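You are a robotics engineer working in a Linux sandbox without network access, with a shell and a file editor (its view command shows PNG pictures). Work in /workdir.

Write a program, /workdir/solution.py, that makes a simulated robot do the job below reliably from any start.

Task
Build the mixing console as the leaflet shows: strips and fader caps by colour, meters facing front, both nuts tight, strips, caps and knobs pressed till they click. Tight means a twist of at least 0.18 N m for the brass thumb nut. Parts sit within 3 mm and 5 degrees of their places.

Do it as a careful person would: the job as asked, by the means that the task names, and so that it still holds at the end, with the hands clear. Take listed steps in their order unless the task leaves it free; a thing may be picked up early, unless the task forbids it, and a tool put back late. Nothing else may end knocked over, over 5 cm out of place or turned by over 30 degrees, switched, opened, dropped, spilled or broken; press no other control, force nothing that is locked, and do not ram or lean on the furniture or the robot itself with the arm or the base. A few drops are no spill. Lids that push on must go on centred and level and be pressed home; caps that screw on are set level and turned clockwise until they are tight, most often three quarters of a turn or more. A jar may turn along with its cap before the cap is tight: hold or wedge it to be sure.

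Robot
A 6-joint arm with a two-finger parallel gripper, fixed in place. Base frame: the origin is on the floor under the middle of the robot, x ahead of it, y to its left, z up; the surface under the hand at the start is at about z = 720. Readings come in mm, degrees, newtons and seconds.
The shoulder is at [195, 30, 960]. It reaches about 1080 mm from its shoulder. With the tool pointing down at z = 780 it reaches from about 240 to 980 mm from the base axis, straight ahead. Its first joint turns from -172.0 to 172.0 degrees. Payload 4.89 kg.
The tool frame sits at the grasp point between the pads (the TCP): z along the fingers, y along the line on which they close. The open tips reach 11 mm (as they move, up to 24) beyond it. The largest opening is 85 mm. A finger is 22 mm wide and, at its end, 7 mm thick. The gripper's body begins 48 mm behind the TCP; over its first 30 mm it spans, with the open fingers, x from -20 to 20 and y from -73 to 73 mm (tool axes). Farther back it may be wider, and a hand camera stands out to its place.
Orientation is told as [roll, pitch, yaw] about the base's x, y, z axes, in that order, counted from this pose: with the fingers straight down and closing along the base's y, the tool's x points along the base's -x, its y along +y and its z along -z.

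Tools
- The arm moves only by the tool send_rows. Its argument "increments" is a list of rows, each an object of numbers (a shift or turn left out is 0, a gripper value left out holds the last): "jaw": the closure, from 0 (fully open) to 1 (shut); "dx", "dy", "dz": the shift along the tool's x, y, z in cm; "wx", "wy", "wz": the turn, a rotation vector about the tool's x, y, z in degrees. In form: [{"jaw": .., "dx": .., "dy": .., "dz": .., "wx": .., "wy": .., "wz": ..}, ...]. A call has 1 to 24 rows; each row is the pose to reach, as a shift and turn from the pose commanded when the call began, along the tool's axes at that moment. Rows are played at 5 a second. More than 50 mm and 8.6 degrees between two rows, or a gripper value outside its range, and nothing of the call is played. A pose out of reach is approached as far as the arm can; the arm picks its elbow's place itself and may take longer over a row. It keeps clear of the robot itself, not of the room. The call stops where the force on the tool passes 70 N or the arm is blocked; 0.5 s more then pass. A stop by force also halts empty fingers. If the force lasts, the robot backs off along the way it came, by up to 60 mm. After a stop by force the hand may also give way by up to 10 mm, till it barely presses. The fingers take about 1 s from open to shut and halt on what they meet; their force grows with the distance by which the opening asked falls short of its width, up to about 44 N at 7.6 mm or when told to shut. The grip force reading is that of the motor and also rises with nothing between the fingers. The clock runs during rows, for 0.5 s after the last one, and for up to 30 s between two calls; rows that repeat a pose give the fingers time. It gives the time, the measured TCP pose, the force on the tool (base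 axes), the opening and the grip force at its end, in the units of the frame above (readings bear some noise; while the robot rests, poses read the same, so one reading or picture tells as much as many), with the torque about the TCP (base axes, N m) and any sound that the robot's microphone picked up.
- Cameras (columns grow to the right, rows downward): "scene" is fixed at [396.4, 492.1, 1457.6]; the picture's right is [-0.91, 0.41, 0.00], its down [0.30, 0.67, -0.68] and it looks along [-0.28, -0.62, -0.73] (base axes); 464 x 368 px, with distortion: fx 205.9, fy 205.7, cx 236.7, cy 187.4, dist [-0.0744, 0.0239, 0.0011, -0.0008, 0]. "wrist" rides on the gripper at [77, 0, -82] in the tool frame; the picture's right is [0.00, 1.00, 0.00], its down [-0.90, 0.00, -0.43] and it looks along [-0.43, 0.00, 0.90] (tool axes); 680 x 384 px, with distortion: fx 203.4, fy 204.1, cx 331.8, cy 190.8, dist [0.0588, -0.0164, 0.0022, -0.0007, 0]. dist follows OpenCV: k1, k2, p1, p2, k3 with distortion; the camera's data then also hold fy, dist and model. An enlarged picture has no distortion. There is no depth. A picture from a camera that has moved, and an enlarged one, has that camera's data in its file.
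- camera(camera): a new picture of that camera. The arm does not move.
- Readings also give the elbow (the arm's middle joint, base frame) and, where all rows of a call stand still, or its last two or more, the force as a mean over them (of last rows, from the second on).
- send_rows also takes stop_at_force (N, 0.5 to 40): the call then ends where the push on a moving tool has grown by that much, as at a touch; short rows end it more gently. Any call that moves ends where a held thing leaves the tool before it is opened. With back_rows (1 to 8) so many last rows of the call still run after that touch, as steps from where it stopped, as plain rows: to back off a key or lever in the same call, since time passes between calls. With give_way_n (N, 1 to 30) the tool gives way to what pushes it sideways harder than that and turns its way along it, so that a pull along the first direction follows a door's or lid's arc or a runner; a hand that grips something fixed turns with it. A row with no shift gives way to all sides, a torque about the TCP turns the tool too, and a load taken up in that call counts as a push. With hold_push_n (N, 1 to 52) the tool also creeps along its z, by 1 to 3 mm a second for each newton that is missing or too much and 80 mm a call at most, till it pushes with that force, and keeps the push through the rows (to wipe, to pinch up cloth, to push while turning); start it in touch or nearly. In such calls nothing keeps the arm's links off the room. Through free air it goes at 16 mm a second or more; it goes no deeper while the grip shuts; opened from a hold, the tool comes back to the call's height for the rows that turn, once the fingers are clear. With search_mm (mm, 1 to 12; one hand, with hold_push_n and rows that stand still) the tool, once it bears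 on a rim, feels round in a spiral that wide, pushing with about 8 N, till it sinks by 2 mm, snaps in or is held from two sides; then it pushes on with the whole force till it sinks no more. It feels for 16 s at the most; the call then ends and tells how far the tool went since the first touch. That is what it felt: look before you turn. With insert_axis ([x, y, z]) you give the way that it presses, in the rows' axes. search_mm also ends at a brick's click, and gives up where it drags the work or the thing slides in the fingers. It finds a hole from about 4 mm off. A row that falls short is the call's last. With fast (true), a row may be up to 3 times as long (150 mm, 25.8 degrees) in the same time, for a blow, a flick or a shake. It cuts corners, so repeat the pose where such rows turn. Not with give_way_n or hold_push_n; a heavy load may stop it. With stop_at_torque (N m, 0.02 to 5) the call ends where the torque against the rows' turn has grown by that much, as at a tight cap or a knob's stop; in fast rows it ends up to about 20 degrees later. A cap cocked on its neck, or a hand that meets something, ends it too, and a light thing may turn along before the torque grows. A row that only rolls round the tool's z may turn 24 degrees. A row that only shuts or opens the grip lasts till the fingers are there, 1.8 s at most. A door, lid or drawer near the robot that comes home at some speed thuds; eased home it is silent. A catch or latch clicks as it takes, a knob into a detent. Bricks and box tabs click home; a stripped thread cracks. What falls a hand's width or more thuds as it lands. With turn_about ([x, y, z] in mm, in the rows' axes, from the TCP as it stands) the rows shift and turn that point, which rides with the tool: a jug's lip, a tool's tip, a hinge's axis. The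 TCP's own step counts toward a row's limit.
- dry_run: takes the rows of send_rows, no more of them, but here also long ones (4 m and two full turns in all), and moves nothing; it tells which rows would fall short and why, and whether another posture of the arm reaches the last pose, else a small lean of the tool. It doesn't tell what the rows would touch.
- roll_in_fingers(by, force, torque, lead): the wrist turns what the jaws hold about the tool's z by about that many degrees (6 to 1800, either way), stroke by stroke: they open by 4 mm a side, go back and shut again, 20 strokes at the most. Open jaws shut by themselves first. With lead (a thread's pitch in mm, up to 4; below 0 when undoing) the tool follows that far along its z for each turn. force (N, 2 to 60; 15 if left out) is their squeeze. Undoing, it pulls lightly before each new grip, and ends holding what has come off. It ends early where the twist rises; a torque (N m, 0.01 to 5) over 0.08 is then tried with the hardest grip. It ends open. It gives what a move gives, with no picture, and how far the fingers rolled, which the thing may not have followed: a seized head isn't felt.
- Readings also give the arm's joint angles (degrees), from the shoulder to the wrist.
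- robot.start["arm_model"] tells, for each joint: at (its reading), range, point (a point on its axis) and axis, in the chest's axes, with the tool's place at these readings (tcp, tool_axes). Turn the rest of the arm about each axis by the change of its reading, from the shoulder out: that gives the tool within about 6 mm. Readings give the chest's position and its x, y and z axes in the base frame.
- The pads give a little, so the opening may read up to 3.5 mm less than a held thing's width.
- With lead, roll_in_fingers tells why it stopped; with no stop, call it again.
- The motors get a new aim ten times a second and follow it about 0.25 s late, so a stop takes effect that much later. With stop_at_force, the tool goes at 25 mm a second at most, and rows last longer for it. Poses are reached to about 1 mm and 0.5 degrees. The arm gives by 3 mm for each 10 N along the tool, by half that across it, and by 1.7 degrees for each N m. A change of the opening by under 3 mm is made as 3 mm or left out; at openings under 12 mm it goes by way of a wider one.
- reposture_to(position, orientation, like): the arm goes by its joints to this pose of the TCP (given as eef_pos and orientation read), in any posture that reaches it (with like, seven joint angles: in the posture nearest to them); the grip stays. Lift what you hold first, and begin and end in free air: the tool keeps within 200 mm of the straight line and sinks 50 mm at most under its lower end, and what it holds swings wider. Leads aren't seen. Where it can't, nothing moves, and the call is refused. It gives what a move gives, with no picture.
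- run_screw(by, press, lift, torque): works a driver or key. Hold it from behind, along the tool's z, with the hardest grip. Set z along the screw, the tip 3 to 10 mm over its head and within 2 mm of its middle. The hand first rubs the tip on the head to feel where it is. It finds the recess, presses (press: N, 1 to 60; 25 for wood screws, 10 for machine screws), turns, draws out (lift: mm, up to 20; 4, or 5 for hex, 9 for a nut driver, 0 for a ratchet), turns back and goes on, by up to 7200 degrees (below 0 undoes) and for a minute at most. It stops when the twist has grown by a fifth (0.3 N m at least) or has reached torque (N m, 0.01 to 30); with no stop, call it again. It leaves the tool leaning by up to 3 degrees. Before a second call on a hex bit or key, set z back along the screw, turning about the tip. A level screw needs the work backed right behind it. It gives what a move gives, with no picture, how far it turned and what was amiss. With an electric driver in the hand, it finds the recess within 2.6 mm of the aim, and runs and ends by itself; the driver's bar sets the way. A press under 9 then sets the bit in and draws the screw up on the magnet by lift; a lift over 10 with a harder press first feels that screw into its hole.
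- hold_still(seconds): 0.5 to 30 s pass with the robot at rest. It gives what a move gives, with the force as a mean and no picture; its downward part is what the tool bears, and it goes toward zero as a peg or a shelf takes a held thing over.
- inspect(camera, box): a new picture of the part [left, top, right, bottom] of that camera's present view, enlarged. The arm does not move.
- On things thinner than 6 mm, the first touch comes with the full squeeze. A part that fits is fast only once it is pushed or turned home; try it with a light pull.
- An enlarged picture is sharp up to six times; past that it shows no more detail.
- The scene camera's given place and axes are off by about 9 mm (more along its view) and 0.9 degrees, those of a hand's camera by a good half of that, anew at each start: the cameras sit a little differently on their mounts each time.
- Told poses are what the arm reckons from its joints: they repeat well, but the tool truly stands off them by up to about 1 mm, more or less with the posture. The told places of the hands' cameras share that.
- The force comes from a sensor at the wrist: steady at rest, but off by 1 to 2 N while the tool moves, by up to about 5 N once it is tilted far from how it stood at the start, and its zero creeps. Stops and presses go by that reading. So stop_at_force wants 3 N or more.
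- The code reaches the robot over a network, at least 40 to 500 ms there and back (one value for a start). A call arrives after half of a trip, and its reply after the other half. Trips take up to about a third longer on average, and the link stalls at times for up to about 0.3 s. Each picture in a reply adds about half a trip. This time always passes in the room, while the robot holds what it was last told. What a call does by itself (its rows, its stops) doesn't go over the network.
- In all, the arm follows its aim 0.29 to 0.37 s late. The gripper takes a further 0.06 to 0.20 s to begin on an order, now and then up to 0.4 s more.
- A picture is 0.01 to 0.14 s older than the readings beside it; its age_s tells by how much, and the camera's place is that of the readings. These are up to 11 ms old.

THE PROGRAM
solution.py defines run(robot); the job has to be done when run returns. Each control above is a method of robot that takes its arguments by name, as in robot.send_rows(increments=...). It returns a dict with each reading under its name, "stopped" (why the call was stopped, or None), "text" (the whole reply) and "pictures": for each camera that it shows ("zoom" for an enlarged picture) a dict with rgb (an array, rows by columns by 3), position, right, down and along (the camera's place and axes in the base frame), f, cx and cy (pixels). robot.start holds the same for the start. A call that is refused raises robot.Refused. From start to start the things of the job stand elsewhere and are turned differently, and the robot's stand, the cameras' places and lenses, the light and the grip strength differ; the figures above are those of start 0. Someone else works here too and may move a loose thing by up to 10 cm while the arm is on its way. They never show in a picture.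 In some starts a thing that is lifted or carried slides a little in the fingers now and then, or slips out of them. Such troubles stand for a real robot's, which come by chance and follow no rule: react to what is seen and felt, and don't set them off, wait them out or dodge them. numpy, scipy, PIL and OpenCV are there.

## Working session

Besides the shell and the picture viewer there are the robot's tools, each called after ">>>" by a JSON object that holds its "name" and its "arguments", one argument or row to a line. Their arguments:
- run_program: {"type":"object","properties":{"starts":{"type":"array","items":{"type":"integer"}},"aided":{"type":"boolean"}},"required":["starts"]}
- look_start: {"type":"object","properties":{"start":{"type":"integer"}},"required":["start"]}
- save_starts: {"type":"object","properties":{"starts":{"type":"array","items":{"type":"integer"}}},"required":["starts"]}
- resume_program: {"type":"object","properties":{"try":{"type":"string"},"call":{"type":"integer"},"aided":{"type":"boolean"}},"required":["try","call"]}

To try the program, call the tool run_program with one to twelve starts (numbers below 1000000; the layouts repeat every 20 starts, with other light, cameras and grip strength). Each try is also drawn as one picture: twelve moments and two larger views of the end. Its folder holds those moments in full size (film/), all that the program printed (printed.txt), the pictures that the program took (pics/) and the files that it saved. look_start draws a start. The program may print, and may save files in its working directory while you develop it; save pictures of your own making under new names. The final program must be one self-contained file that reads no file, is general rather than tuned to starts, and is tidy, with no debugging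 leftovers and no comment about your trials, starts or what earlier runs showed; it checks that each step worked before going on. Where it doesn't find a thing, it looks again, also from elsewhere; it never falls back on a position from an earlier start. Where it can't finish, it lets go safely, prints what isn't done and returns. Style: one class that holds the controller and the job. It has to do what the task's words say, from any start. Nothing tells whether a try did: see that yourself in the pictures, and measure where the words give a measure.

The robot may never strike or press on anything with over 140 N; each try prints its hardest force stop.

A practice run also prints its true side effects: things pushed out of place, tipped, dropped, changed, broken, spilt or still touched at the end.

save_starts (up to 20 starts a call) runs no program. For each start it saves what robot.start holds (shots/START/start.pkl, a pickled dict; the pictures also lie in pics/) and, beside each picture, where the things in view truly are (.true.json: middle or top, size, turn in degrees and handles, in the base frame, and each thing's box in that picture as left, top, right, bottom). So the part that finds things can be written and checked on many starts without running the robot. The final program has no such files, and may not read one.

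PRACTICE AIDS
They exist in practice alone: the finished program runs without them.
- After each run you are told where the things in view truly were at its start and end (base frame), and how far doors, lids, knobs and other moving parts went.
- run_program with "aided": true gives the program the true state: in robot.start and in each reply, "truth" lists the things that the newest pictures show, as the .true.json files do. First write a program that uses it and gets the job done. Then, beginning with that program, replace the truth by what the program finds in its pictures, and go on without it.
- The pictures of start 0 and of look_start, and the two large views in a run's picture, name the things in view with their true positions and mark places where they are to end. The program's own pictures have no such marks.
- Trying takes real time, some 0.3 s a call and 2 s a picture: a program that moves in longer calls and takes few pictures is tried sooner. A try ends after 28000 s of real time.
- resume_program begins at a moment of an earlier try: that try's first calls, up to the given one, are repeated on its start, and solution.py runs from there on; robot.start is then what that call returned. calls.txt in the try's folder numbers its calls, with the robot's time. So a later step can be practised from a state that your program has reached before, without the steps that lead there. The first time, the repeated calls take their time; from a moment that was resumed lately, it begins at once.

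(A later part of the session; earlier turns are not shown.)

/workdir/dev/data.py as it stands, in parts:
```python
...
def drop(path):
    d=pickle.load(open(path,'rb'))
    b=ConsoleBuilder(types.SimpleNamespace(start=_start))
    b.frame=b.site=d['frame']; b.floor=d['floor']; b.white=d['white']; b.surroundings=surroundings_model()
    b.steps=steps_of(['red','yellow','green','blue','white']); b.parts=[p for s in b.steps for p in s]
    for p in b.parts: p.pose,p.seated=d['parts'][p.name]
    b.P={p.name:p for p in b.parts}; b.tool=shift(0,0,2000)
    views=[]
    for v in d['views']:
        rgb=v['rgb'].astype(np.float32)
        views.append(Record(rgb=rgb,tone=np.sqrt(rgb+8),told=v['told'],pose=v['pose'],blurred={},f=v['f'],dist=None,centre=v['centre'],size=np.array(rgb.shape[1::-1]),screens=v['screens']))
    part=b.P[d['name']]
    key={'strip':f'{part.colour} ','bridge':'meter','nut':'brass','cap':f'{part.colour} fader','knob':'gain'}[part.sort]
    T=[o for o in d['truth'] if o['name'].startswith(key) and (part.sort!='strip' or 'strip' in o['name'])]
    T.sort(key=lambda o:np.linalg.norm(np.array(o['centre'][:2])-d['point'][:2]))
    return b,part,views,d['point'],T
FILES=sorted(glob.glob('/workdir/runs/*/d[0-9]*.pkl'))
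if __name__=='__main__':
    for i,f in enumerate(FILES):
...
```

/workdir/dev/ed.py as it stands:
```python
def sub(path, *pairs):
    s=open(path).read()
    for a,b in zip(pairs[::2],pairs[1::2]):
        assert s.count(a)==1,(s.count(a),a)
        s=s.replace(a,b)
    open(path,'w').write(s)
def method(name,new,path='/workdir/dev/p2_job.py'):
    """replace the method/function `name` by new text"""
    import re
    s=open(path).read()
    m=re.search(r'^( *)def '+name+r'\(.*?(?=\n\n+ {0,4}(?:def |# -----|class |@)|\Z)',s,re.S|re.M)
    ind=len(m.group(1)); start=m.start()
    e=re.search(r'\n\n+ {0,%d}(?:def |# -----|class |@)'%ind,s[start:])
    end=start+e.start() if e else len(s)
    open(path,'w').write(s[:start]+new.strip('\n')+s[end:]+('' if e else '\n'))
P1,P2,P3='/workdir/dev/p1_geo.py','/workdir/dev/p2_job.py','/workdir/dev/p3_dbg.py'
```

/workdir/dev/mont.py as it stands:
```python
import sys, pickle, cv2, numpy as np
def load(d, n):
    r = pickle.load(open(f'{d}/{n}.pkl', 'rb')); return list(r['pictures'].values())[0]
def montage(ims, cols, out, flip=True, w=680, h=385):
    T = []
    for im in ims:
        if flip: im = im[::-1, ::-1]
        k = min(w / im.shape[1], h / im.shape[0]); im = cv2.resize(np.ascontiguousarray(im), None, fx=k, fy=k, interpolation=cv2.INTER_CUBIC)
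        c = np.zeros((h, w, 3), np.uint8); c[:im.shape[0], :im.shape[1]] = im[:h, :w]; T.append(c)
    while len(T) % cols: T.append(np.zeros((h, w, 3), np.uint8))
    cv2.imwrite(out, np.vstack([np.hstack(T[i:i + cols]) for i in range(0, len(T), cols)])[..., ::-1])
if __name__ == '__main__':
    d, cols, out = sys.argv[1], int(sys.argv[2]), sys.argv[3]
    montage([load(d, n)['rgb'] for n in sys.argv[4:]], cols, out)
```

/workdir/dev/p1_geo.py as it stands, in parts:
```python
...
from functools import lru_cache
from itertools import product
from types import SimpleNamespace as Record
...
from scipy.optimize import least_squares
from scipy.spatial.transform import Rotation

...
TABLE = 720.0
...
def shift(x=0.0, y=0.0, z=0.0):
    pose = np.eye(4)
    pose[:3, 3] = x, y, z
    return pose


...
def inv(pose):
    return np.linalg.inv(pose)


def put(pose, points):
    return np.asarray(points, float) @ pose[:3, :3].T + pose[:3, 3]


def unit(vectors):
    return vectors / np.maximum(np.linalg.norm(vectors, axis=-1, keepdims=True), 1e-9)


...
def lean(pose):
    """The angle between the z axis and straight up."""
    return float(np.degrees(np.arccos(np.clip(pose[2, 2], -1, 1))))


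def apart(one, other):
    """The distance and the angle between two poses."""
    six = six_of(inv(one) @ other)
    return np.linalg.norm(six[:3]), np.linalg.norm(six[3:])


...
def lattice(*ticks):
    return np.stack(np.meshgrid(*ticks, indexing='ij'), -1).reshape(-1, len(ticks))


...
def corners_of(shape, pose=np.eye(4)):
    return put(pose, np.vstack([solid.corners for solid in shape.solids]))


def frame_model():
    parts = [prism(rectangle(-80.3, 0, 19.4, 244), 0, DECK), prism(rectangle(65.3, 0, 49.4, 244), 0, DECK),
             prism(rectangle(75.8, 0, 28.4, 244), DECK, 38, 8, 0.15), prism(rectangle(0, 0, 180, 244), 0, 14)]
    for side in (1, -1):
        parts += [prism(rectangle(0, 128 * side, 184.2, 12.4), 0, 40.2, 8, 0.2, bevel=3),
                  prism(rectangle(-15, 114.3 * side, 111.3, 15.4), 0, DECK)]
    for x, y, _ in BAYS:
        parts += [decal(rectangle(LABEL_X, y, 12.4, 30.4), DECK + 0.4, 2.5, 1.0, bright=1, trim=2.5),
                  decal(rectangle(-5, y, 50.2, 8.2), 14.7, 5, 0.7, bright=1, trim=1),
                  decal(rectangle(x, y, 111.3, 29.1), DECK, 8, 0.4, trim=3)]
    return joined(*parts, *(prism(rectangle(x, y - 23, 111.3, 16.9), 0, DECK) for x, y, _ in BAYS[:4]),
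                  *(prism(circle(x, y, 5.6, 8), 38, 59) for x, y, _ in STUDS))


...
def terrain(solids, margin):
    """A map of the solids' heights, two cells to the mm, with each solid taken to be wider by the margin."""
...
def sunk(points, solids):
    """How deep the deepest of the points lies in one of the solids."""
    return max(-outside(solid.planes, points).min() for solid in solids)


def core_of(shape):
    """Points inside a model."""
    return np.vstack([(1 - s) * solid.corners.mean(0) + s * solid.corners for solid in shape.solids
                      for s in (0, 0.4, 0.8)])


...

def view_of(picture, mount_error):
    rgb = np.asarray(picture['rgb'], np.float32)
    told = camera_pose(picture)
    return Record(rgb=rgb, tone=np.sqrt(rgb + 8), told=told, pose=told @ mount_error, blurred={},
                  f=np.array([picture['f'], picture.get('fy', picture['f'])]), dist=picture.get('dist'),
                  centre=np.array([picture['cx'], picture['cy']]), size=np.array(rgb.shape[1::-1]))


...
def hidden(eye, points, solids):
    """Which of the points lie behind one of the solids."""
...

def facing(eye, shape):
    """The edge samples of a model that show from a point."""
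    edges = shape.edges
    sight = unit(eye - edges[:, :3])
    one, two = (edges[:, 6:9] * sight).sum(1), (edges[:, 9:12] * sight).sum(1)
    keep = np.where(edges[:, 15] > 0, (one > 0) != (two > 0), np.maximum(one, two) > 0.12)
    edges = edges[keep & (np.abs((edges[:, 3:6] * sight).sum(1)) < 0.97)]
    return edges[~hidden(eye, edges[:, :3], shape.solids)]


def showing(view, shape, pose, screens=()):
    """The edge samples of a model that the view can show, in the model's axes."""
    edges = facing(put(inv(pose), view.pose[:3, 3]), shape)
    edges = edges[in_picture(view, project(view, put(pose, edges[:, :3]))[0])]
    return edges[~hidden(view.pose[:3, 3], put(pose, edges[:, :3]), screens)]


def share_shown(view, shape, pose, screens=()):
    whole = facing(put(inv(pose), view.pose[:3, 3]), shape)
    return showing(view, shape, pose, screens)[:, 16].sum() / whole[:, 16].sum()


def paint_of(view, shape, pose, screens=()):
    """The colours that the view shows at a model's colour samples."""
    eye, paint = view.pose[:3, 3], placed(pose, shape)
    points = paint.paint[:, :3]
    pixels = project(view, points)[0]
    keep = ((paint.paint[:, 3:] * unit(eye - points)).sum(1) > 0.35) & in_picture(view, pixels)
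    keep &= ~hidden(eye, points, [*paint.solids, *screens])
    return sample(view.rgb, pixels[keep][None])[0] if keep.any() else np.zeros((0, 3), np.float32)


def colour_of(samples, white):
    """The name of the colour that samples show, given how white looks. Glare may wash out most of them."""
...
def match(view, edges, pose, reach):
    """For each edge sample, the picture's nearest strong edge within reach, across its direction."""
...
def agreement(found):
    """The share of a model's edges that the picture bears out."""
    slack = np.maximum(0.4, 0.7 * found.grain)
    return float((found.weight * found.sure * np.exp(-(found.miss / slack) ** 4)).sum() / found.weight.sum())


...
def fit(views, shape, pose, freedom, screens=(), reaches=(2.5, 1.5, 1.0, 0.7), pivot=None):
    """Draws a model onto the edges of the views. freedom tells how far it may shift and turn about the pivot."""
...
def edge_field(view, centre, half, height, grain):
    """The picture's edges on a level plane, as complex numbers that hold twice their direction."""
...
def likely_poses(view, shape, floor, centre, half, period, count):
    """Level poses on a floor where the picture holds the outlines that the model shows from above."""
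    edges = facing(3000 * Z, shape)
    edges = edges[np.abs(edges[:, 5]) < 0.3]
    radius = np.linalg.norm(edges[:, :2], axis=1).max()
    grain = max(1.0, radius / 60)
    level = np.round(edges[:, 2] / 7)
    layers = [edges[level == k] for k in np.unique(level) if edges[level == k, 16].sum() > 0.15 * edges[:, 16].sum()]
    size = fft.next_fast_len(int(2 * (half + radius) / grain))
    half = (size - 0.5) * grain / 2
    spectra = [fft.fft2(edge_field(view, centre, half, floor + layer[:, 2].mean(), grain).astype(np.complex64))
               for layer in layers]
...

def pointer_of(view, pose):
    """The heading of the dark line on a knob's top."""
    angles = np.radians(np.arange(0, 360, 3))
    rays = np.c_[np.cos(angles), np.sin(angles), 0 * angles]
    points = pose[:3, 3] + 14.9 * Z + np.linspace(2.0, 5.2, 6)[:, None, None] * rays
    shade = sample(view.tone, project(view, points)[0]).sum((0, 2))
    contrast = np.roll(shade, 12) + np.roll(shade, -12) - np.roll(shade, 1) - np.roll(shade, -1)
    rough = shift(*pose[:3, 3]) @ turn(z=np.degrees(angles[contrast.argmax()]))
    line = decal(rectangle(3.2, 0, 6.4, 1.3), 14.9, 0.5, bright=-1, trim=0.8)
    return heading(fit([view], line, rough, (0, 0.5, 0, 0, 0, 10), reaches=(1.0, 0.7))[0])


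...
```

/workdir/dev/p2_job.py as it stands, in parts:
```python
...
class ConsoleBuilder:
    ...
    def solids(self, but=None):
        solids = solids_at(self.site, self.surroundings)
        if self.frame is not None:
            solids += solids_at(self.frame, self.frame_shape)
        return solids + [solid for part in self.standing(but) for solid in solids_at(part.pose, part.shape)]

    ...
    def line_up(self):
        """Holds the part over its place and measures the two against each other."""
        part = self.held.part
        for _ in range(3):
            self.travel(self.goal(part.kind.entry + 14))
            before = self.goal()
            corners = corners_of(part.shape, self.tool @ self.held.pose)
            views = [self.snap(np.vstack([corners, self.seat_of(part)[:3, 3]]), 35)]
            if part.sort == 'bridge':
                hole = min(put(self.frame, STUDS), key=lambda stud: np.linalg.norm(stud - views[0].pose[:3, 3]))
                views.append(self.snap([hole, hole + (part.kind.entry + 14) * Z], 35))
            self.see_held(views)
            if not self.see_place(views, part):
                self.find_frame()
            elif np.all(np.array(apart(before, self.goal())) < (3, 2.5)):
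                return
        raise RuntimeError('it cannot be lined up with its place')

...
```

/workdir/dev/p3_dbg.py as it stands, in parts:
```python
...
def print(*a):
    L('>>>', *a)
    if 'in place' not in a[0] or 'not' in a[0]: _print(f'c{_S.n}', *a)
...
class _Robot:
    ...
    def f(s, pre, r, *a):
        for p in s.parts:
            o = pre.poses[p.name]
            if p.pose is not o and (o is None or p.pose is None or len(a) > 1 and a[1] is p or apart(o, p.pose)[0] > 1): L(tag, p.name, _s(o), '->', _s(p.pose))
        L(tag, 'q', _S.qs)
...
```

```bash
cd /workdir; python3 dev/data.py | tail -n +38 | sed 's/020_start//; s/.pkl//' | awk '{printf "%s; ", $0} END {print ""}'; cat > /tmp/t.py <<'EOF'
exec(open('/workdir/dev/data.py').read().split("if __name__")[0])
ims=[]
for i in map(int,sys.argv[1:]):
    b,part,views,point,T=drop(FILES[i]); ims+=[(255*(v.rgb/255)**.8).astype(np.uint8) for v in views[:3]]
montage(ims,3,'/tmp/a.png',flip=False,w=530,h=300)
EOF
python3 /tmp/t.py 0 1 2 16
```

```text
37 47/d00 left nut [([-37.0, -38.0, -19.0], 0)]; 38 47/d01 right nut [([35.0, 9.0, -19.0], 0)]; 39 47/d02 yellow fader cap [([-10.0, -3.0, 29.0], 0)]; 40 47/d03 blue fader cap [([-8.0, -7.0, -20.0], 0)]; 41 47/d04 red fader cap [([-284.0, -11.0, -43.0], 90)]; 42 47/d05 white fader cap [([-6.0, 8.0, -20.0], 0)]; 43 47/d06 green fader cap [([54.0, 6.0, 26.0], 180)]; 44 47/d07 knob of the blue strip [([-15.0, 11.0, 27.0], 0)]; 45 47/d08 knob of the yellow strip [([20.0, -14.0, 27.0], 0)]; 46 47/d09 knob of the red strip [([6.0, -7.0, -19.0], 0)]; 47 47/d10 knob of the green strip [([-10.0, -34.0, 27.0], 0)]; 48 48/d00 right nut [([-12.0, 5.0, -18.0], 0)]; 49 48/d01 left nut [([7.0, 3.0, 22.0], 0)]; 50 48/d02 yellow fader cap [([-197.0, -161.0, -47.0], 180)]; 51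 48/d03 blue fader cap [([-11.0, -55.0, -14.0], 90)]; 52 48/d04 red fader cap [([6.0, -9.0, 23.0], 52)]; 53 48/d05 white fader cap [([30.0, -34.0, -18.0], 90)]; 54 48/d06 green fader cap [([14.0, 64.0, 27.0], 180)]; 55 48/d07 knob of the red strip [([-18.0, 30.0, 24.0], 44)]; 56 48/d08 knob of the green strip [([-11.0, 9.0, -17.0], 90)]; 57 49/d00 left nut [([99.0, 25.0, -34.0], 120)]; 58 49/d01 right nut [([-6.0, -7.0, -18.0], 0)]; 59 49/d02 yellow fader cap [([-188.0, 151.0, -47.0], 180)]; 60 49/d03 blue fader cap [([8.0, 6.0, 27.0], 0)]; 61 49/d04 red fader cap [([3.0, 15.0, -19.0], 0)]; 62 49/d05 white fader cap [([-9.0, 4.0, -19.0], 0)]; 63 49/d06 green fader cap [([-12.0, -14.0, -19.0], 0)]; 64 49/d07 knob of the blue strip [([1.0, -35.0, -18.0], 0)]; 65 49/d08 knob of the yellow strip [([16.0, -3.0, -17.0], 90)]; 66 49/d09 knob of the red strip [([-3.0, -2.0, 24.0], 41)]; 67 49/d10 knob of the green strip [([-7.0, 44.0, 24.0], 41)]; 68 52/d00 right nut [([-14.0, -19.0, -18.0], 180)]; 69 52/d01 left nut [([-18.0, 15.0, 26.0], 0)]; 70 52/d02 yellow fader cap [([-9.0, -4.0, 31.0], 90)]; 71 52/d03 blue fader cap [([-11.0, -11.0, -19.0], 0)]; 72 52/d04 red fader cap [([-198.0, 75.0, -47.0], 0)]; 73 52/d05 white fader cap [([7.0, 6.0, -14.0], 90)]; 74 52/d06 green fader cap [([-15.0, -11.0, -19.0], 0)]; 75 52/d07 knob of the blue strip [([-15.0, -8.0, -18.0], 0)]; 76 52/d08 knob of the yellow strip [([-22.0, -14.0, 24.0], 90)]; 77 52/d09 knob of the red strip [([-18.0, -12.0, 29.0], 96)]; 78 52/d10 knob of the green strip [([-18.0, -26.0, -18.0], 0)]; Traceback (most recent call last):
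  File "/tmp/t.py", line 1, in <module>
    exec(open('/workdir/dev/data.py').read().split("if __name__")[0])
    ~~~~^^^^^^^^^^^^^^^^^^^^^^^^^^^^^^^^^^^^^^^^^^^^^^^^^^^^^^^^^^^^^
  File "<string>", line 1
    exec(open('/workdir/dev/off.py').read().split("
                                                  ^
SyntaxError: unterminated string literal (detected at line 1)
```

View /tmp/a.png

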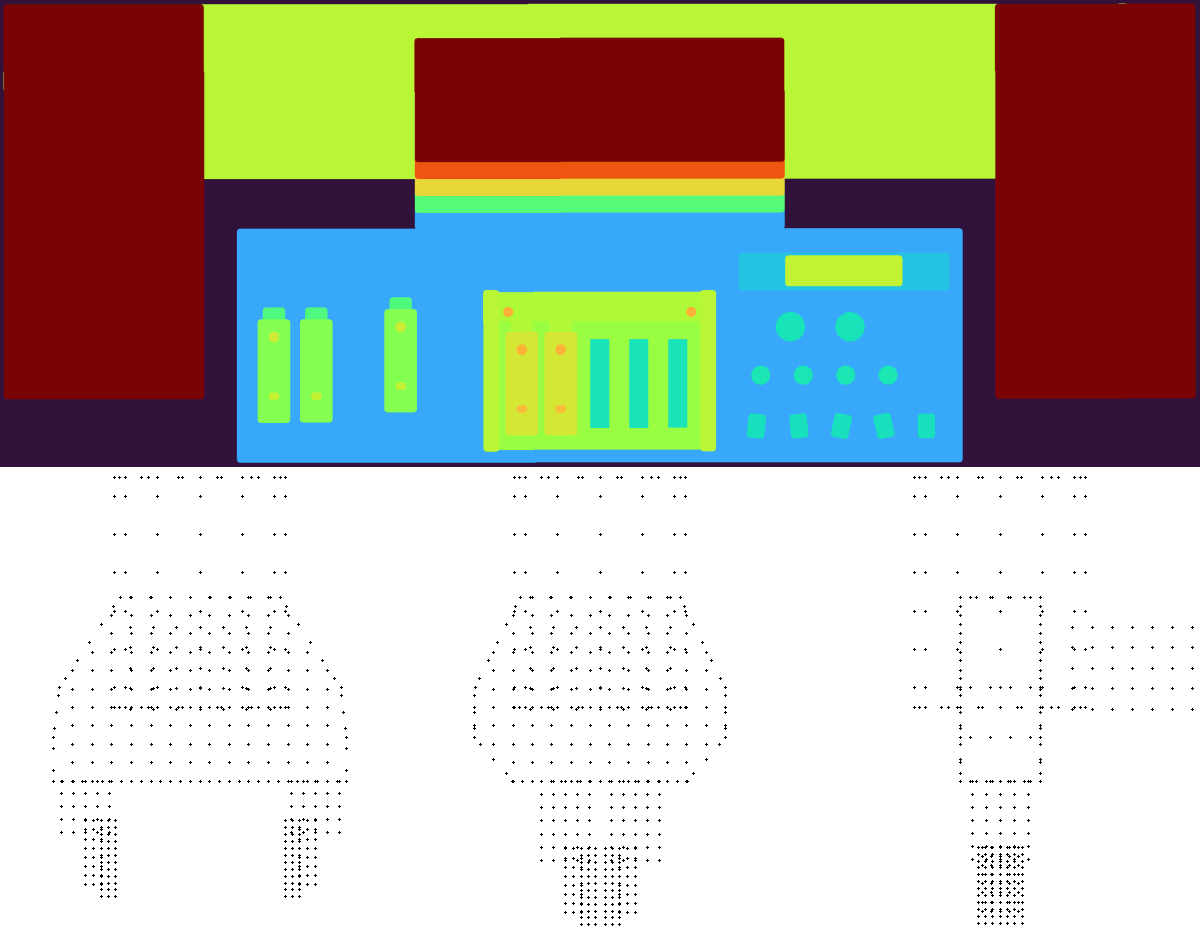

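```bash
cd /workdir; cat > dev/show.py <<'EOF'
import sys; sys.path.insert(0,'/workdir/dev')
from data import *
ims=[]
for i in map(int,sys.argv[1:]):
    b,part,views,point,T=drop(FILES[i]); ims+=[(255*(v.rgb/255)**.8).astype(np.uint8) for v in views[:3]]
montage(ims,3,'/tmp/a.png',flip=False,w=530,h=300)
EOF
python3 dev/show.py 0 1 2 16
```

```text
(no output)
```

View /tmp/a.png

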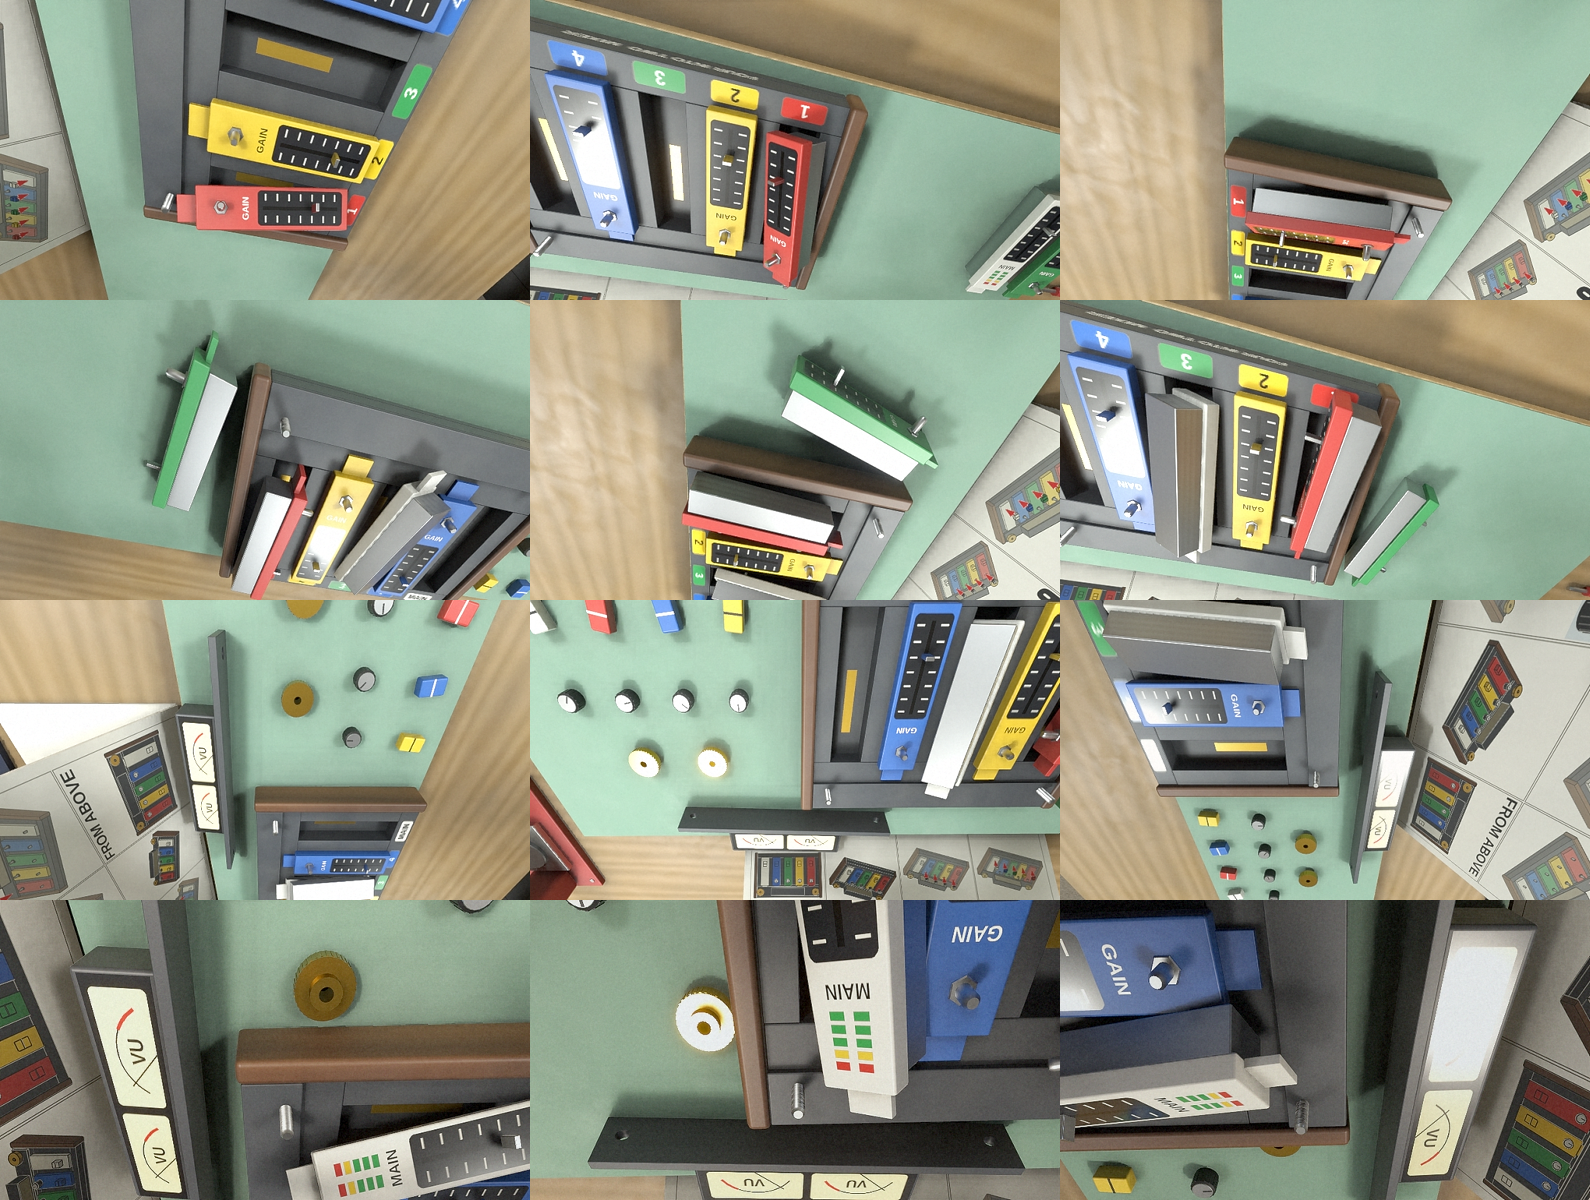

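```bash
cd /workdir; cat > /tmp/e.py <<'EOF'
import sys; sys.path.insert(0,'/workdir/dev')
from ed import *
method('facing','''
def facing(eye, shape):
    """The numbers of the edge samples of a model that show from a point."""
    edges = shape.edges
    sight = unit(eye - edges[:, :3])
    one, two = (edges[:, 6:9] * sight).sum(1), (edges[:, 9:12] * sight).sum(1)
    keep = np.where(edges[:, 15] > 0, (one > 0) != (two > 0), np.maximum(one, two) > 0.12)
    keep = np.flatnonzero(keep & (np.abs((edges[:, 3:6] * sight).sum(1)) < 0.97))
    return keep[~hidden(eye, edges[keep, :3], shape.solids)]
''',P1)
sub(P1,'''    edges = facing(put(inv(pose), view.pose[:3, 3]), shape)
''','''    edges = shape.edges[facing(put(inv(pose), view.pose[:3, 3]), shape)]
''','''put(pose, edges[:, :3]), screens)]''','''put(pose, edges[:, :3]), [*screens, *view.screens])]''',
'''    whole = facing(put(inv(pose), view.pose[:3, 3]), shape)
''','''    whole = shape.edges[facing(put(inv(pose), view.pose[:3, 3]), shape)]
''','''    edges = facing(3000 * Z, shape)
''','''    edges = shape.edges[facing(3000 * Z, shape)]
''','[*paint.solids, *screens])','[*paint.solids, *screens, *view.screens])',
'''def view_of(picture, mount_error):
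''','''def view_of(picture, mount_error, screens=()):
    """A picture with its camera; screens are the solids of the hand as it stood then."""
''','blurred={},\n','blurred={}, screens=screens,\n',
'''def pointer_of(view, pose):''','''def directions(spacing):
    """Unit vectors about that many degrees apart, all round."""
    rings = np.radians(np.linspace(0, 180, round(180 / spacing) + 1))
    return np.array([(np.sin(ring) * np.cos(angle), np.sin(ring) * np.sin(angle), np.cos(ring)) for ring in rings
                     for angle in np.linspace(0, 2 * np.pi, int(360 / spacing * np.sin(ring)) + 1, endpoint=False)])


def tumbled_poses(views, shape, turns, places, count):
    """Of these turns of a model and these places of its middle, the poses that all the views bear out best."""
    middle, radius = middle_of(shape)
    grain, centre = max(1.25, radius / 26), (places.min(0) + places.max(0)) / 2
    sights = directions(12)
    weights = np.zeros((len(sights), len(shape.edges)), np.float32)
    for row, sight in zip(weights, sights):
        shown = facing(middle + 300 * sight, shape)
        row[shown] = shape.edges[shown, 16] / np.sqrt(shape.edges[shown, 16].sum())

    def cells_of(points, eye):
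        rays = points - eye
        return (eye[:2] - centre[:2] + rays[..., :2] * (centre[2] - eye[2]) / rays[..., 2:]) / grain

    def prepare(view):
        cells = cells_of(places, view.pose[:3, 3])
        size = 2 * fft.next_fast_len(int(np.abs(cells).max() + radius / grain))
        field = edge_field(view, centre - grain / 4, (size - 0.5) * grain / 2, centre[2], grain)
        return view.pose[:3, 3], size, fft.fft2(field.astype(np.complex64)), np.int32(cells + size / 2 + 0.5) @ [size, 1]

    def scores(batch, eye, size, spectrum, cells):
        weight = weights[((eye - centre) @ batch @ sights.T).argmax(1)]
        which, rows = np.nonzero(weight)
        points, along = (np.einsum('nij,nj->ni', batch[which], vectors[rows])
                         for vectors in (shape.edges[:, :3] - middle, shape.edges[:, 3:6]))
        spot = cells_of(centre + points, eye)
        across = unit(cells_of(centre + points + along, eye) - spot) @ [1j, -1]
        stencils = np.zeros((len(batch), size, size), np.complex64)
        np.add.at(stencils, (which, *np.round(spot).astype(int).T), (weight[which, rows] * across ** 2).astype('F'))
        return fft.ifft2(spectrum * np.conj(fft.fft2(stencils))).real.reshape(len(batch), -1)[:, cells]

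    prepared, found, poses = [prepare(view) for view in views], [], []
    for batch in np.array_split(turns, len(turns) // 16 + 1):
        total = sum(scores(batch, *data) for data in prepared)
        found += zip(total.max(1), batch, places[total.argmax(1)])
    for _, rotation, place in sorted(found, key=lambda item: -item[0]):
        pose = shift(*place)
        pose[:3, :3] = rotation
        if all(np.any(np.array(apart(pose, other)) > (radius / 3, 30)) for other in poses):
            poses.append(pose)
        if len(poses) == count:
            break
    return [pose @ shift(*-middle) for pose in poses]


def pointer_of(view, pose):''',
'''def frame_model():''','''def middle_of(shape):
    """The middle of a model, and how far the model reaches from it."""
    corners = corners_of(shape)
    middle = (corners.min(0) + corners.max(0)) / 2
    return middle, np.linalg.norm(corners - middle, axis=1).max()


def frame_model():''')
sub('/workdir/dev/off.py',"blurred={},","blurred={},screens=(),")
EOF
python3 /tmp/e.py
cat > dev/f1.py <<'EOF'
import sys; sys.path.insert(0,'/workdir/dev')
from data import *
import copy
def heights_at(ground,points):
    cells=np.int32(np.clip(2*(points[:,:2]-ground.origin)+0.5,0,np.array(ground.heights.shape[::-1])-1)); return ground.heights[cells[:,1],cells[:,0]]
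def eul(order,*t): return Rotation.from_euler(order,lattice(*t),degrees=True).as_matrix()
TURNS={'strip':eul('ZYX',np.arange(0,360,7.5),(-24,-12,0,12,24),np.arange(0,360,22.5)),
 'bridge':eul('ZXY',np.arange(0,360,6),(-20,-10,0,10,20),np.arange(0,360,30)),
 'cap':eul('ZYX',np.arange(0,360,15),np.arange(0,91,22.5),np.arange(0,360,22.5)),
 'nut':eul('ZY',np.arange(0,360,20),np.arange(0,181,15)),'knob':eul('ZY',np.arange(0,360,15),np.arange(0,181,15))}
def search(b,part,views,point,half=75,count=12):
    shape=copy.copy(part.shape); shape.edges=shape.edges.copy(); shape.edges[:,16]=np.maximum(shape.edges[:,16],.5)
    middle,radius=middle_of(shape); solids=b.solids(part); st=max(2,radius/22)
    places=lattice(*(np.arange(c-half,c+half,st) for c in point[:2]),np.arange(TABLE,b.floor+110,1.5*st))
    thick=np.ptp(corners_of(shape),axis=0).min()/2
    places=places[(places[:,2]>heights_at(terrain(solids,.5),places)+thick-3)&(places[:,2]<heights_at(terrain(solids,.7*radius),places)+thick+8+.1*radius)]
    t=time.time(); cands=tumbled_poses(views,shape,TURNS[part.sort],places,count); t1=time.time()-t
    out=[]
    for c in cands:
        piv=shift(*put(c,middle))
        pose,q=fit(views,shape,c,(6,6,6,12,12,12),solids,reaches=(2*st,1.3*st,2,1.2,.8),pivot=piv)
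        fs=[match(v,e,pose,.8) for v in views if len(e:=showing(v,shape,pose,solids))>7]
        ev=sum((agreement(f)-.4)*f.weight.sum() for f in fs)
        col=colour_of(np.vstack([paint_of(v,shape,pose,solids) for v in views]),b.white)
        out.append(Record(pose=pose,start=c,q=q,ev=ev,colour=col,sunk=sunk(put(pose,core_of(shape)),solids)))
    return out,shape,(len(places),round(t1,1),round(time.time()-t-t1,1))
if __name__=='__main__':
  for i in map(int,sys.argv[1:]):
    b,part,views,point,T=drop(FILES[i]); out,shape,info=search(b,part,views,point)
    middle,_=middle_of(shape)
    err=lambda p:min([(np.linalg.norm(put(p,middle)-o['centre']),lean(p)-o['tilt']) for o in T] or [(-1,0)])
    best=max(out,key=lambda o:o.ev-1e3*(o.sunk>2.5))
    good=[k for k,o in enumerate(out) if err(o.pose)[0]<3 and abs(err(o.pose)[1])<8]
    print(i,part.name[:12],T and T[0]['tilt'],'OK ' if any(out[k] is best for k in good) else 'BAD',good[:3],'best q %.2f ev %.0f %s err %.1f %.0f'%(best.q,best.ev,best.colour,*err(best.pose)),'| other',[(round(o.q,2),round(o.ev)) for k,o in sorted(enumerate(out),key=lambda ko:-ko[1].ev) if k not in good and o.sunk<2.5][:2],info,flush=True)
    pickle.dump((out,best),open(f'/tmp/f{i}.pkl','wb'))
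EOF
export OMP_NUM_THREADS=1 OPENBLAS_NUM_THREADS=1; (python3 dev/f1.py 0 1 2 16 & python3 dev/f1.py 52 55 43 70; wait)
```

```text
52 red fader ca 52 OK  [0, 1, 7] best q 0.82 ev 70 red err 1.1 2 | other [(0.77, 44), (0.76, 44)] (40290, 4.2, 1.1)
0 red strip 41 OK  [5] best q 0.83 ev 260 red err 1.1 -1 | other [(0.19, -119)] (23353, 4.0, 1.8)
55 knob of the  44 OK  [0, 1, 2] best q 0.80 ev 66 None err 0.7 -2 | other [(0.57, 27), (0.34, -9)] (32449, 0.5, 1.0)
1 green strip 83 BAD [] best q 0.22 ev -49 red err 111.5 31 | other [(0.22, -49), (0.21, -60)] (23356, 4.2, 1.9)
43 green fader  180 BAD [8, 9] best q 0.81 ev 67 yellow err 102.3 -179 | other [(0.81, 67), (0.81, 67)] (39761, 5.7, 1.1)
2 meter bridge 95 BAD [] best q 0.58 ev 138 white err 25.7 -0 | other [(0.58, 138), (0.26, -93)] (5727, 2.3, 2.0)
16 right nut 180 OK  [0, 1, 2] best q 0.66 ev 47 yellow err 1.0 -1 | other [(0.5, 10), (0.38, -6)] (37123, 0.6, 1.2)
70 yellow fader 90 OK  [0, 1, 2] best q 0.66 ev 50 yellow err 0.9 -1 | other [(0.4, 1), (0.4, 1)] (38538, 4.6, 1.2)
```

```bash
cd /workdir; cat > /tmp/e.py <<'EOF'
import sys; sys.path.insert(0,'/workdir/dev')
from ed import *
sub(P1,'def tumbled_poses(views, shape, turns, places, count):','def tumbled_poses(views, shape, turns, places):',
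'''    """Of these turns of a model and these places of its middle, the poses that all the views bear out best."""''',
'''    """Yields poses made of these turns of a model and these places of its middle, the best borne out first."""''',
'''        found += zip(total.max(1), batch, places[total.argmax(1)])
''','''        for _ in range(3):
            best = places[total.argmax(1)]
            found += zip(total.max(1), batch, best)
            total[cdist(best, places) < radius / 2] = 0
''',
'''        if all(np.any(np.array(apart(pose, other)) > (radius / 3, 30)) for other in poses):
            poses.append(pose)
        if len(poses) == count:
            break
    return [pose @ shift(*-middle) for pose in poses]
''','''        if all(np.linalg.norm(place - other[:3, 3]) > radius / 5 or (rotation * other[:3, :3]).sum() < 2.8
               for other in poses):
            poses.append(pose)
            yield pose @ shift(*-middle)
''','from scipy.spatial.transform','from scipy.spatial.distance import cdist\nfrom scipy.spatial.transform','from itertools import product','from itertools import islice, product')
sub('/workdir/dev/f1.py',"cands=tumbled_poses(views,shape,TURNS[part.sort],places,count)","core=core_of(shape); near=[s for s in solids if np.all(s.corners.min(0)[:2]<point[:2]+half+radius) and np.all(s.corners.max(0)[:2]>point[:2]-half-radius)]; cands=list(islice((p for p in islice(tumbled_poses(views,shape,TURNS[part.sort],places),600) if sunk(put(p,core),near)<1.5*st),count))",
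"half=75,count=12","half=85,count=30","o.ev-1e3*(o.sunk>2.5))","o.ev-1e3*(o.sunk>2.5)-1e3*(part.colour not in (None,o.colour)))",
"if k not in good and o.sunk<2.5]","if k not in good and o.sunk<2.5 and part.colour in (None,o.colour)]")
EOF
python3 /tmp/e.py
export OMP_NUM_THREADS=1 OPENBLAS_NUM_THREADS=1; (python3 dev/f1.py $(seq 0 2 78) > /tmp/o1 & python3 dev/f1.py $(seq 1 2 78) > /tmp/o2; wait); sort -n /tmp/o1 /tmp/o2 | sed 's/ ([0-9]*, [0-9.]*, [0-9.]*)$//; s/best //; s/other //'; tail -2 /tmp/o1
```

```text
0 red strip 41 OK  [2] q 0.83 ev 260 red err 1.1 -1 | [(0.4, 2), (0.4, 1)]
1 green strip 83 BAD [] q 0.49 ev 26 green err 8.9 -1 | [(0.49, 26), (0.41, 3)]
2 meter bridge 95 BAD [] q 0.37 ev -32 white err 3.6 12 | [(0.37, -32), (0.29, -78)]
3 right nut 0 OK  [0, 1, 2] q 0.90 ev 74 yellow err 1.0 0 | [(0.45, 9), (0.45, 9)]
4 left nut 5 OK  [0, 1, 2] q 0.94 ev 87 yellow err 0.6 0 | [(0.52, 21), (0.52, 20)]
5 yellow fader 0 OK  [0, 1, 2] q 0.90 ev 82 yellow err 1.0 1 | [(0.85, 45), (0.85, 45)]
6 blue fader c 90 OK  [8, 16, 17] q 0.77 ev 39 blue err 0.8 -0 | [(0.59, 18), (0.42, 5)]
7 yellow strip 39 BAD [] q 0.39 ev -4 yellow err 15.6 83 | [(0.39, -4), (0.36, -30)]
8 blue strip 56 OK  [8] q 0.44 ev -9 blue err 1.9 2 | [(0.2, -46), (0.14, -85)]
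9 meter bridge 95 BAD [] q 0.23 ev -83 None err 77.5 27 | [(0.23, -83), (0.22, -87)]
10 right nut 44 OK  [0, 1, 2] q 0.85 ev 76 yellow err 0.8 -0 | [(0.46, 11), (0.3, -16)]
11 left nut 0 OK  [0, 1, 2] q 0.92 ev 80 yellow err 1.3 0 | [(0.48, 13), (0.48, 13)]
12 red strip 21 OK  [1] q 0.86 ev 297 red err 0.8 0 | [(0.39, -8), (0.28, -35)]
13 white strip 39 OK  [1] q 0.82 ev 261 white err 1.1 -1 | [(0.47, 14), (0.34, -35)]
14 green strip 0 OK  [0] q 0.86 ev 306 green err 1.2 0 | [(0.37, -7), (0.34, -18)]
15 meter bridge 95 BAD [] q 0.24 ev -80 None err 31.1 60 | [(0.24, -80), (0.2, -100)]
16 right nut 180 OK  [0, 1, 2] q 0.66 ev 47 yellow err 1.0 -1 | [(0.49, 11), (0.47, 11)]
17 left nut 0 OK  [0, 1, 2] q 0.94 ev 86 yellow err 1.2 0 | [(0.52, 19), (0.51, 19)]
18 yellow fader 90 BAD [] q 0.57 ev 15 yellow err 1.1 89 | [(0.57, 15), (0.57, 15)]
19 blue fader c 52 OK  [0, 1, 2] q 0.81 ev 69 blue err 1.0 -1 | [(0.48, 10), (0.38, -2)]
20 yellow strip 0 OK  [0] q 0.78 ev 234 yellow err 1.1 0 | [(0.63, 138), (0.3, -26)]
21 blue strip 39 OK  [9, 17] q 0.79 ev 239 blue err 0.9 -1 | [(0.36, -21), (0.21, -50)]
22 red strip 83 BAD [] q 0.37 ev -36 red err 4.9 -1 | [(0.37, -36), (0.26, -50)]
23 white strip 83 OK  [0] q 0.60 ev 98 white err 1.1 0 | [(0.45, 1), (0.17, -77)]
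24 green strip 0 OK  [9] q 0.78 ev 231 green err 1.1 0 | []
25 meter bridge 95 BAD [] q 0.45 ev 23 None err 27.0 -1 | [(0.45, 23), (0.28, -64)]
26 left nut 25 OK  [0, 1, 2] q 0.77 ev 59 yellow err 0.9 -0 | [(0.43, 5), (0.42, 4)]
27 right nut 0 OK  [0, 1, 2] q 0.86 ev 72 yellow err 0.8 0 | [(0.46, 10), (0.46, 9)]
28 yellow strip 39 OK  [0] q 0.50 ev 58 yellow err 1.0 1 | [(0.4, -1), (0.3, -23)]
29 red strip 83 BAD [] q 0.32 ev -44 red err 15.3 -9 | [(0.32, -44), (0.12, -69)]
30 white strip 32 BAD [] q 0.34 ev -34 white err 16.8 -0 | [(0.34, -34), (0.11, -103)]
31 green strip 90 BAD [] q 0.25 ev -43 green err 8.1 19 | [(0.25, -43), (0.23, -64)]
32 meter bridge 8 OK  [0] q 0.54 ev 112 yellow err 1.3 0 | [(0.19, -168), (0.12, -175)]
33 green strip 83 OK  [7] q 0.65 ev 74 green err 0.8 -1 | []
34 meter bridge 167 BAD [] q 0.57 ev 102 None err 15.9 0 | [(0.57, 102), (0.47, 43)]
35 left nut 30 OK  [0, 1, 2] q 0.91 ev 80 yellow err 0.8 -0 | [(0.53, 20), (0.52, 19)]
36 right nut 0 OK  [0, 1, 2] q 0.87 ev 75 yellow err 1.0 1 | [(0.46, 10), (0.46, 10)]
37 left nut 0 OK  [0, 1, 13] q 0.92 ev 67 yellow err 1.2 0 | [(0.48, 11), (0.47, 11)]
38 right nut 0 OK  [0, 1, 2] q 0.95 ev 80 yellow err 1.4 0 | [(0.47, 12), (0.47, 12)]
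39 yellow fader 0 OK  [0, 1, 7] q 0.80 ev 74 yellow err 1.2 1 | [(0.48, 15), (0.51, 14)]
40 blue fader c 0 OK  [0, 1, 4] q 0.82 ev 84 blue err 1.4 1 | [(0.77, 49), (0.77, 48)]
41 red fader ca 90 BAD [] q 0.81 ev 74 yellow err 294.4 -90 | []
42 white fader  0 OK  [0, 1, 2] q 0.79 ev 85 white err 1.3 0 | [(0.74, 52), (0.74, 52)]
43 green fader  180 OK  [26] q 0.77 ev 43 green err 0.8 -2 | [(0.54, 29), (0.39, 1)]
44 knob of the  0 OK  [0, 1, 2] q 0.80 ev 72 white err 1.1 1 | [(0.14, -34), (0.14, -34)]
45 knob of the  0 OK  [0, 1, 2] q 0.79 ev 71 None err 1.0 0 | [(0.65, 21), (0.63, 19)]
46 knob of the  0 OK  [13, 14, 15] q 0.73 ev 44 None err 1.4 2 | [(0.3, -15), (0.3, -16)]
47 knob of the  0 OK  [0, 1, 2] q 0.79 ev 66 white err 1.2 1 | [(0.31, -14), (0.3, -17)]
48 right nut 0 OK  [0, 1, 2] q 0.93 ev 83 yellow err 0.7 1 | [(0.49, 16), (0.49, 16)]
49 left nut 0 OK  [0, 1, 2] q 0.89 ev 78 yellow err 0.8 0 | [(0.48, 13), (0.47, 12)]
50 yellow fader 180 BAD [] q 0.30 ev -14 yellow err 235.8 -109 | [(0.3, -14), (0.04, -18)]
51 blue fader c 90 OK  [0, 3, 4] q 0.66 ev 46 blue err 0.6 -1 | [(0.46, 10), (0.44, 8)]
52 red fader ca 52 OK  [0, 1, 2] q 0.82 ev 71 red err 1.1 1 | [(0.78, 45), (0.77, 44)]
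53 white fader  90 OK  [14, 15, 17] q 0.69 ev 50 white err 0.6 0 | [(0.6, 25), (0.6, 25)]
54 green fader  180 BAD [] q 0.41 ev 3 white err 112.9 -6 | []
55 knob of the  44 OK  [0, 1, 2] q 0.81 ev 68 None err 0.7 -2 | [(0.59, 30), (0.45, 7)]
56 knob of the  90 BAD [] q 0.31 ev -17 None err 1.1 -86 | [(0.31, -17), (0.3, -17)]
57 left nut 120 BAD [] q 0.31 ev -9 yellow err 155.7 -61 | [(0.31, -9), (0.25, -9)]
58 right nut 0 OK  [0, 1, 2] q 0.94 ev 85 yellow err 1.8 0 | [(0.5, 18), (0.5, 18)]
59 yellow fader 180 BAD [] q 0.29 ev -18 yellow err 279.2 -75 | [(0.29, -18)]
60 blue fader c 0 OK  [0, 1, 2] q 0.86 ev 96 blue err 0.9 0 | [(0.8, 58), (0.79, 57)]
61 red fader ca 0 OK  [0, 1, 2] q 0.75 ev 76 red err 1.4 1 | [(0.67, 41), (0.67, 41)]
62 white fader  0 OK  [7, 8, 9] q 0.79 ev 70 white err 1.5 0 | []
63 green fader  0 OK  [2, 3, 11] q 0.81 ev 75 green err 1.9 1 | []
64 knob of the  0 OK  [2, 3, 4] q 0.87 ev 84 None err 1.8 0 | [(0.32, -14), (0.3, -16)]
65 knob of the  90 OK  [4, 5, 9] q 0.90 ev 88 None err 1.8 0 | [(0.34, -9), (0.32, -13)]
66 knob of the  41 OK  [0, 1, 2] q 0.69 ev 48 None err 1.6 -2 | [(0.69, 24), (0.51, 8)]
67 knob of the  41 OK  [0, 1, 2] q 0.77 ev 57 None err 1.5 -2 | [(0.67, 37), (0.7, 24)]
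68 right nut 180 OK  [0, 1, 2] q 0.70 ev 48 yellow err 0.4 -0 | [(0.57, 24), (0.55, 20)]
69 left nut 0 OK  [0, 1, 2] q 0.80 ev 63 yellow err 1.1 1 | [(0.45, 8), (0.45, 8)]
70 yellow fader 90 OK  [0, 1, 2] q 0.66 ev 51 yellow err 0.9 -1 | [(0.3, -15), (0.28, -24)]
71 blue fader c 0 OK  [0, 1, 4] q 0.82 ev 83 blue err 0.8 2 | [(0.66, 49), (0.76, 47)]
72 red fader ca 0 BAD [] q 0.42 ev 1 red err 217.6 60 | [(0.42, 1), (0.34, -7)]
73 white fader  90 OK  [12, 13, 17] q 0.59 ev 34 white err 0.9 1 | [(0.35, -10), (0.32, -16)]
74 green fader  0 OK  [7, 8, 11] q 0.87 ev 87 green err 1.0 1 | []
75 knob of the  0 BAD [] q 0.36 ev -5 yellow err 43.7 9 | [(0.36, -5), (0.36, -5)]
76 knob of the  90 BAD [13, 27] q 0.46 ev 5 yellow err 1.3 62 | [(0.46, 5), (0.42, 2)]
77 knob of the  96 BAD [22] q 0.50 ev 13 white err 1.6 -13 | [(0.5, 13), (0.41, 3)]
78 knob of the  0 BAD [] q 0.29 ev -11 yellow err 44.2 8 | [(0.29, -11), (0.29, -13)]
76 knob of the  90 BAD [13, 27] best q 0.46 ev 5 yellow err 1.3 62 | other [(0.46, 5), (0.42, 2)] (45937, 1.3, 2.6)
78 knob of the  0 BAD [] best q 0.29 ev -11 yellow err 44.2 8 | other [(0.29, -11), (0.29, -13)] (42011, 1.0, 2.4)
```

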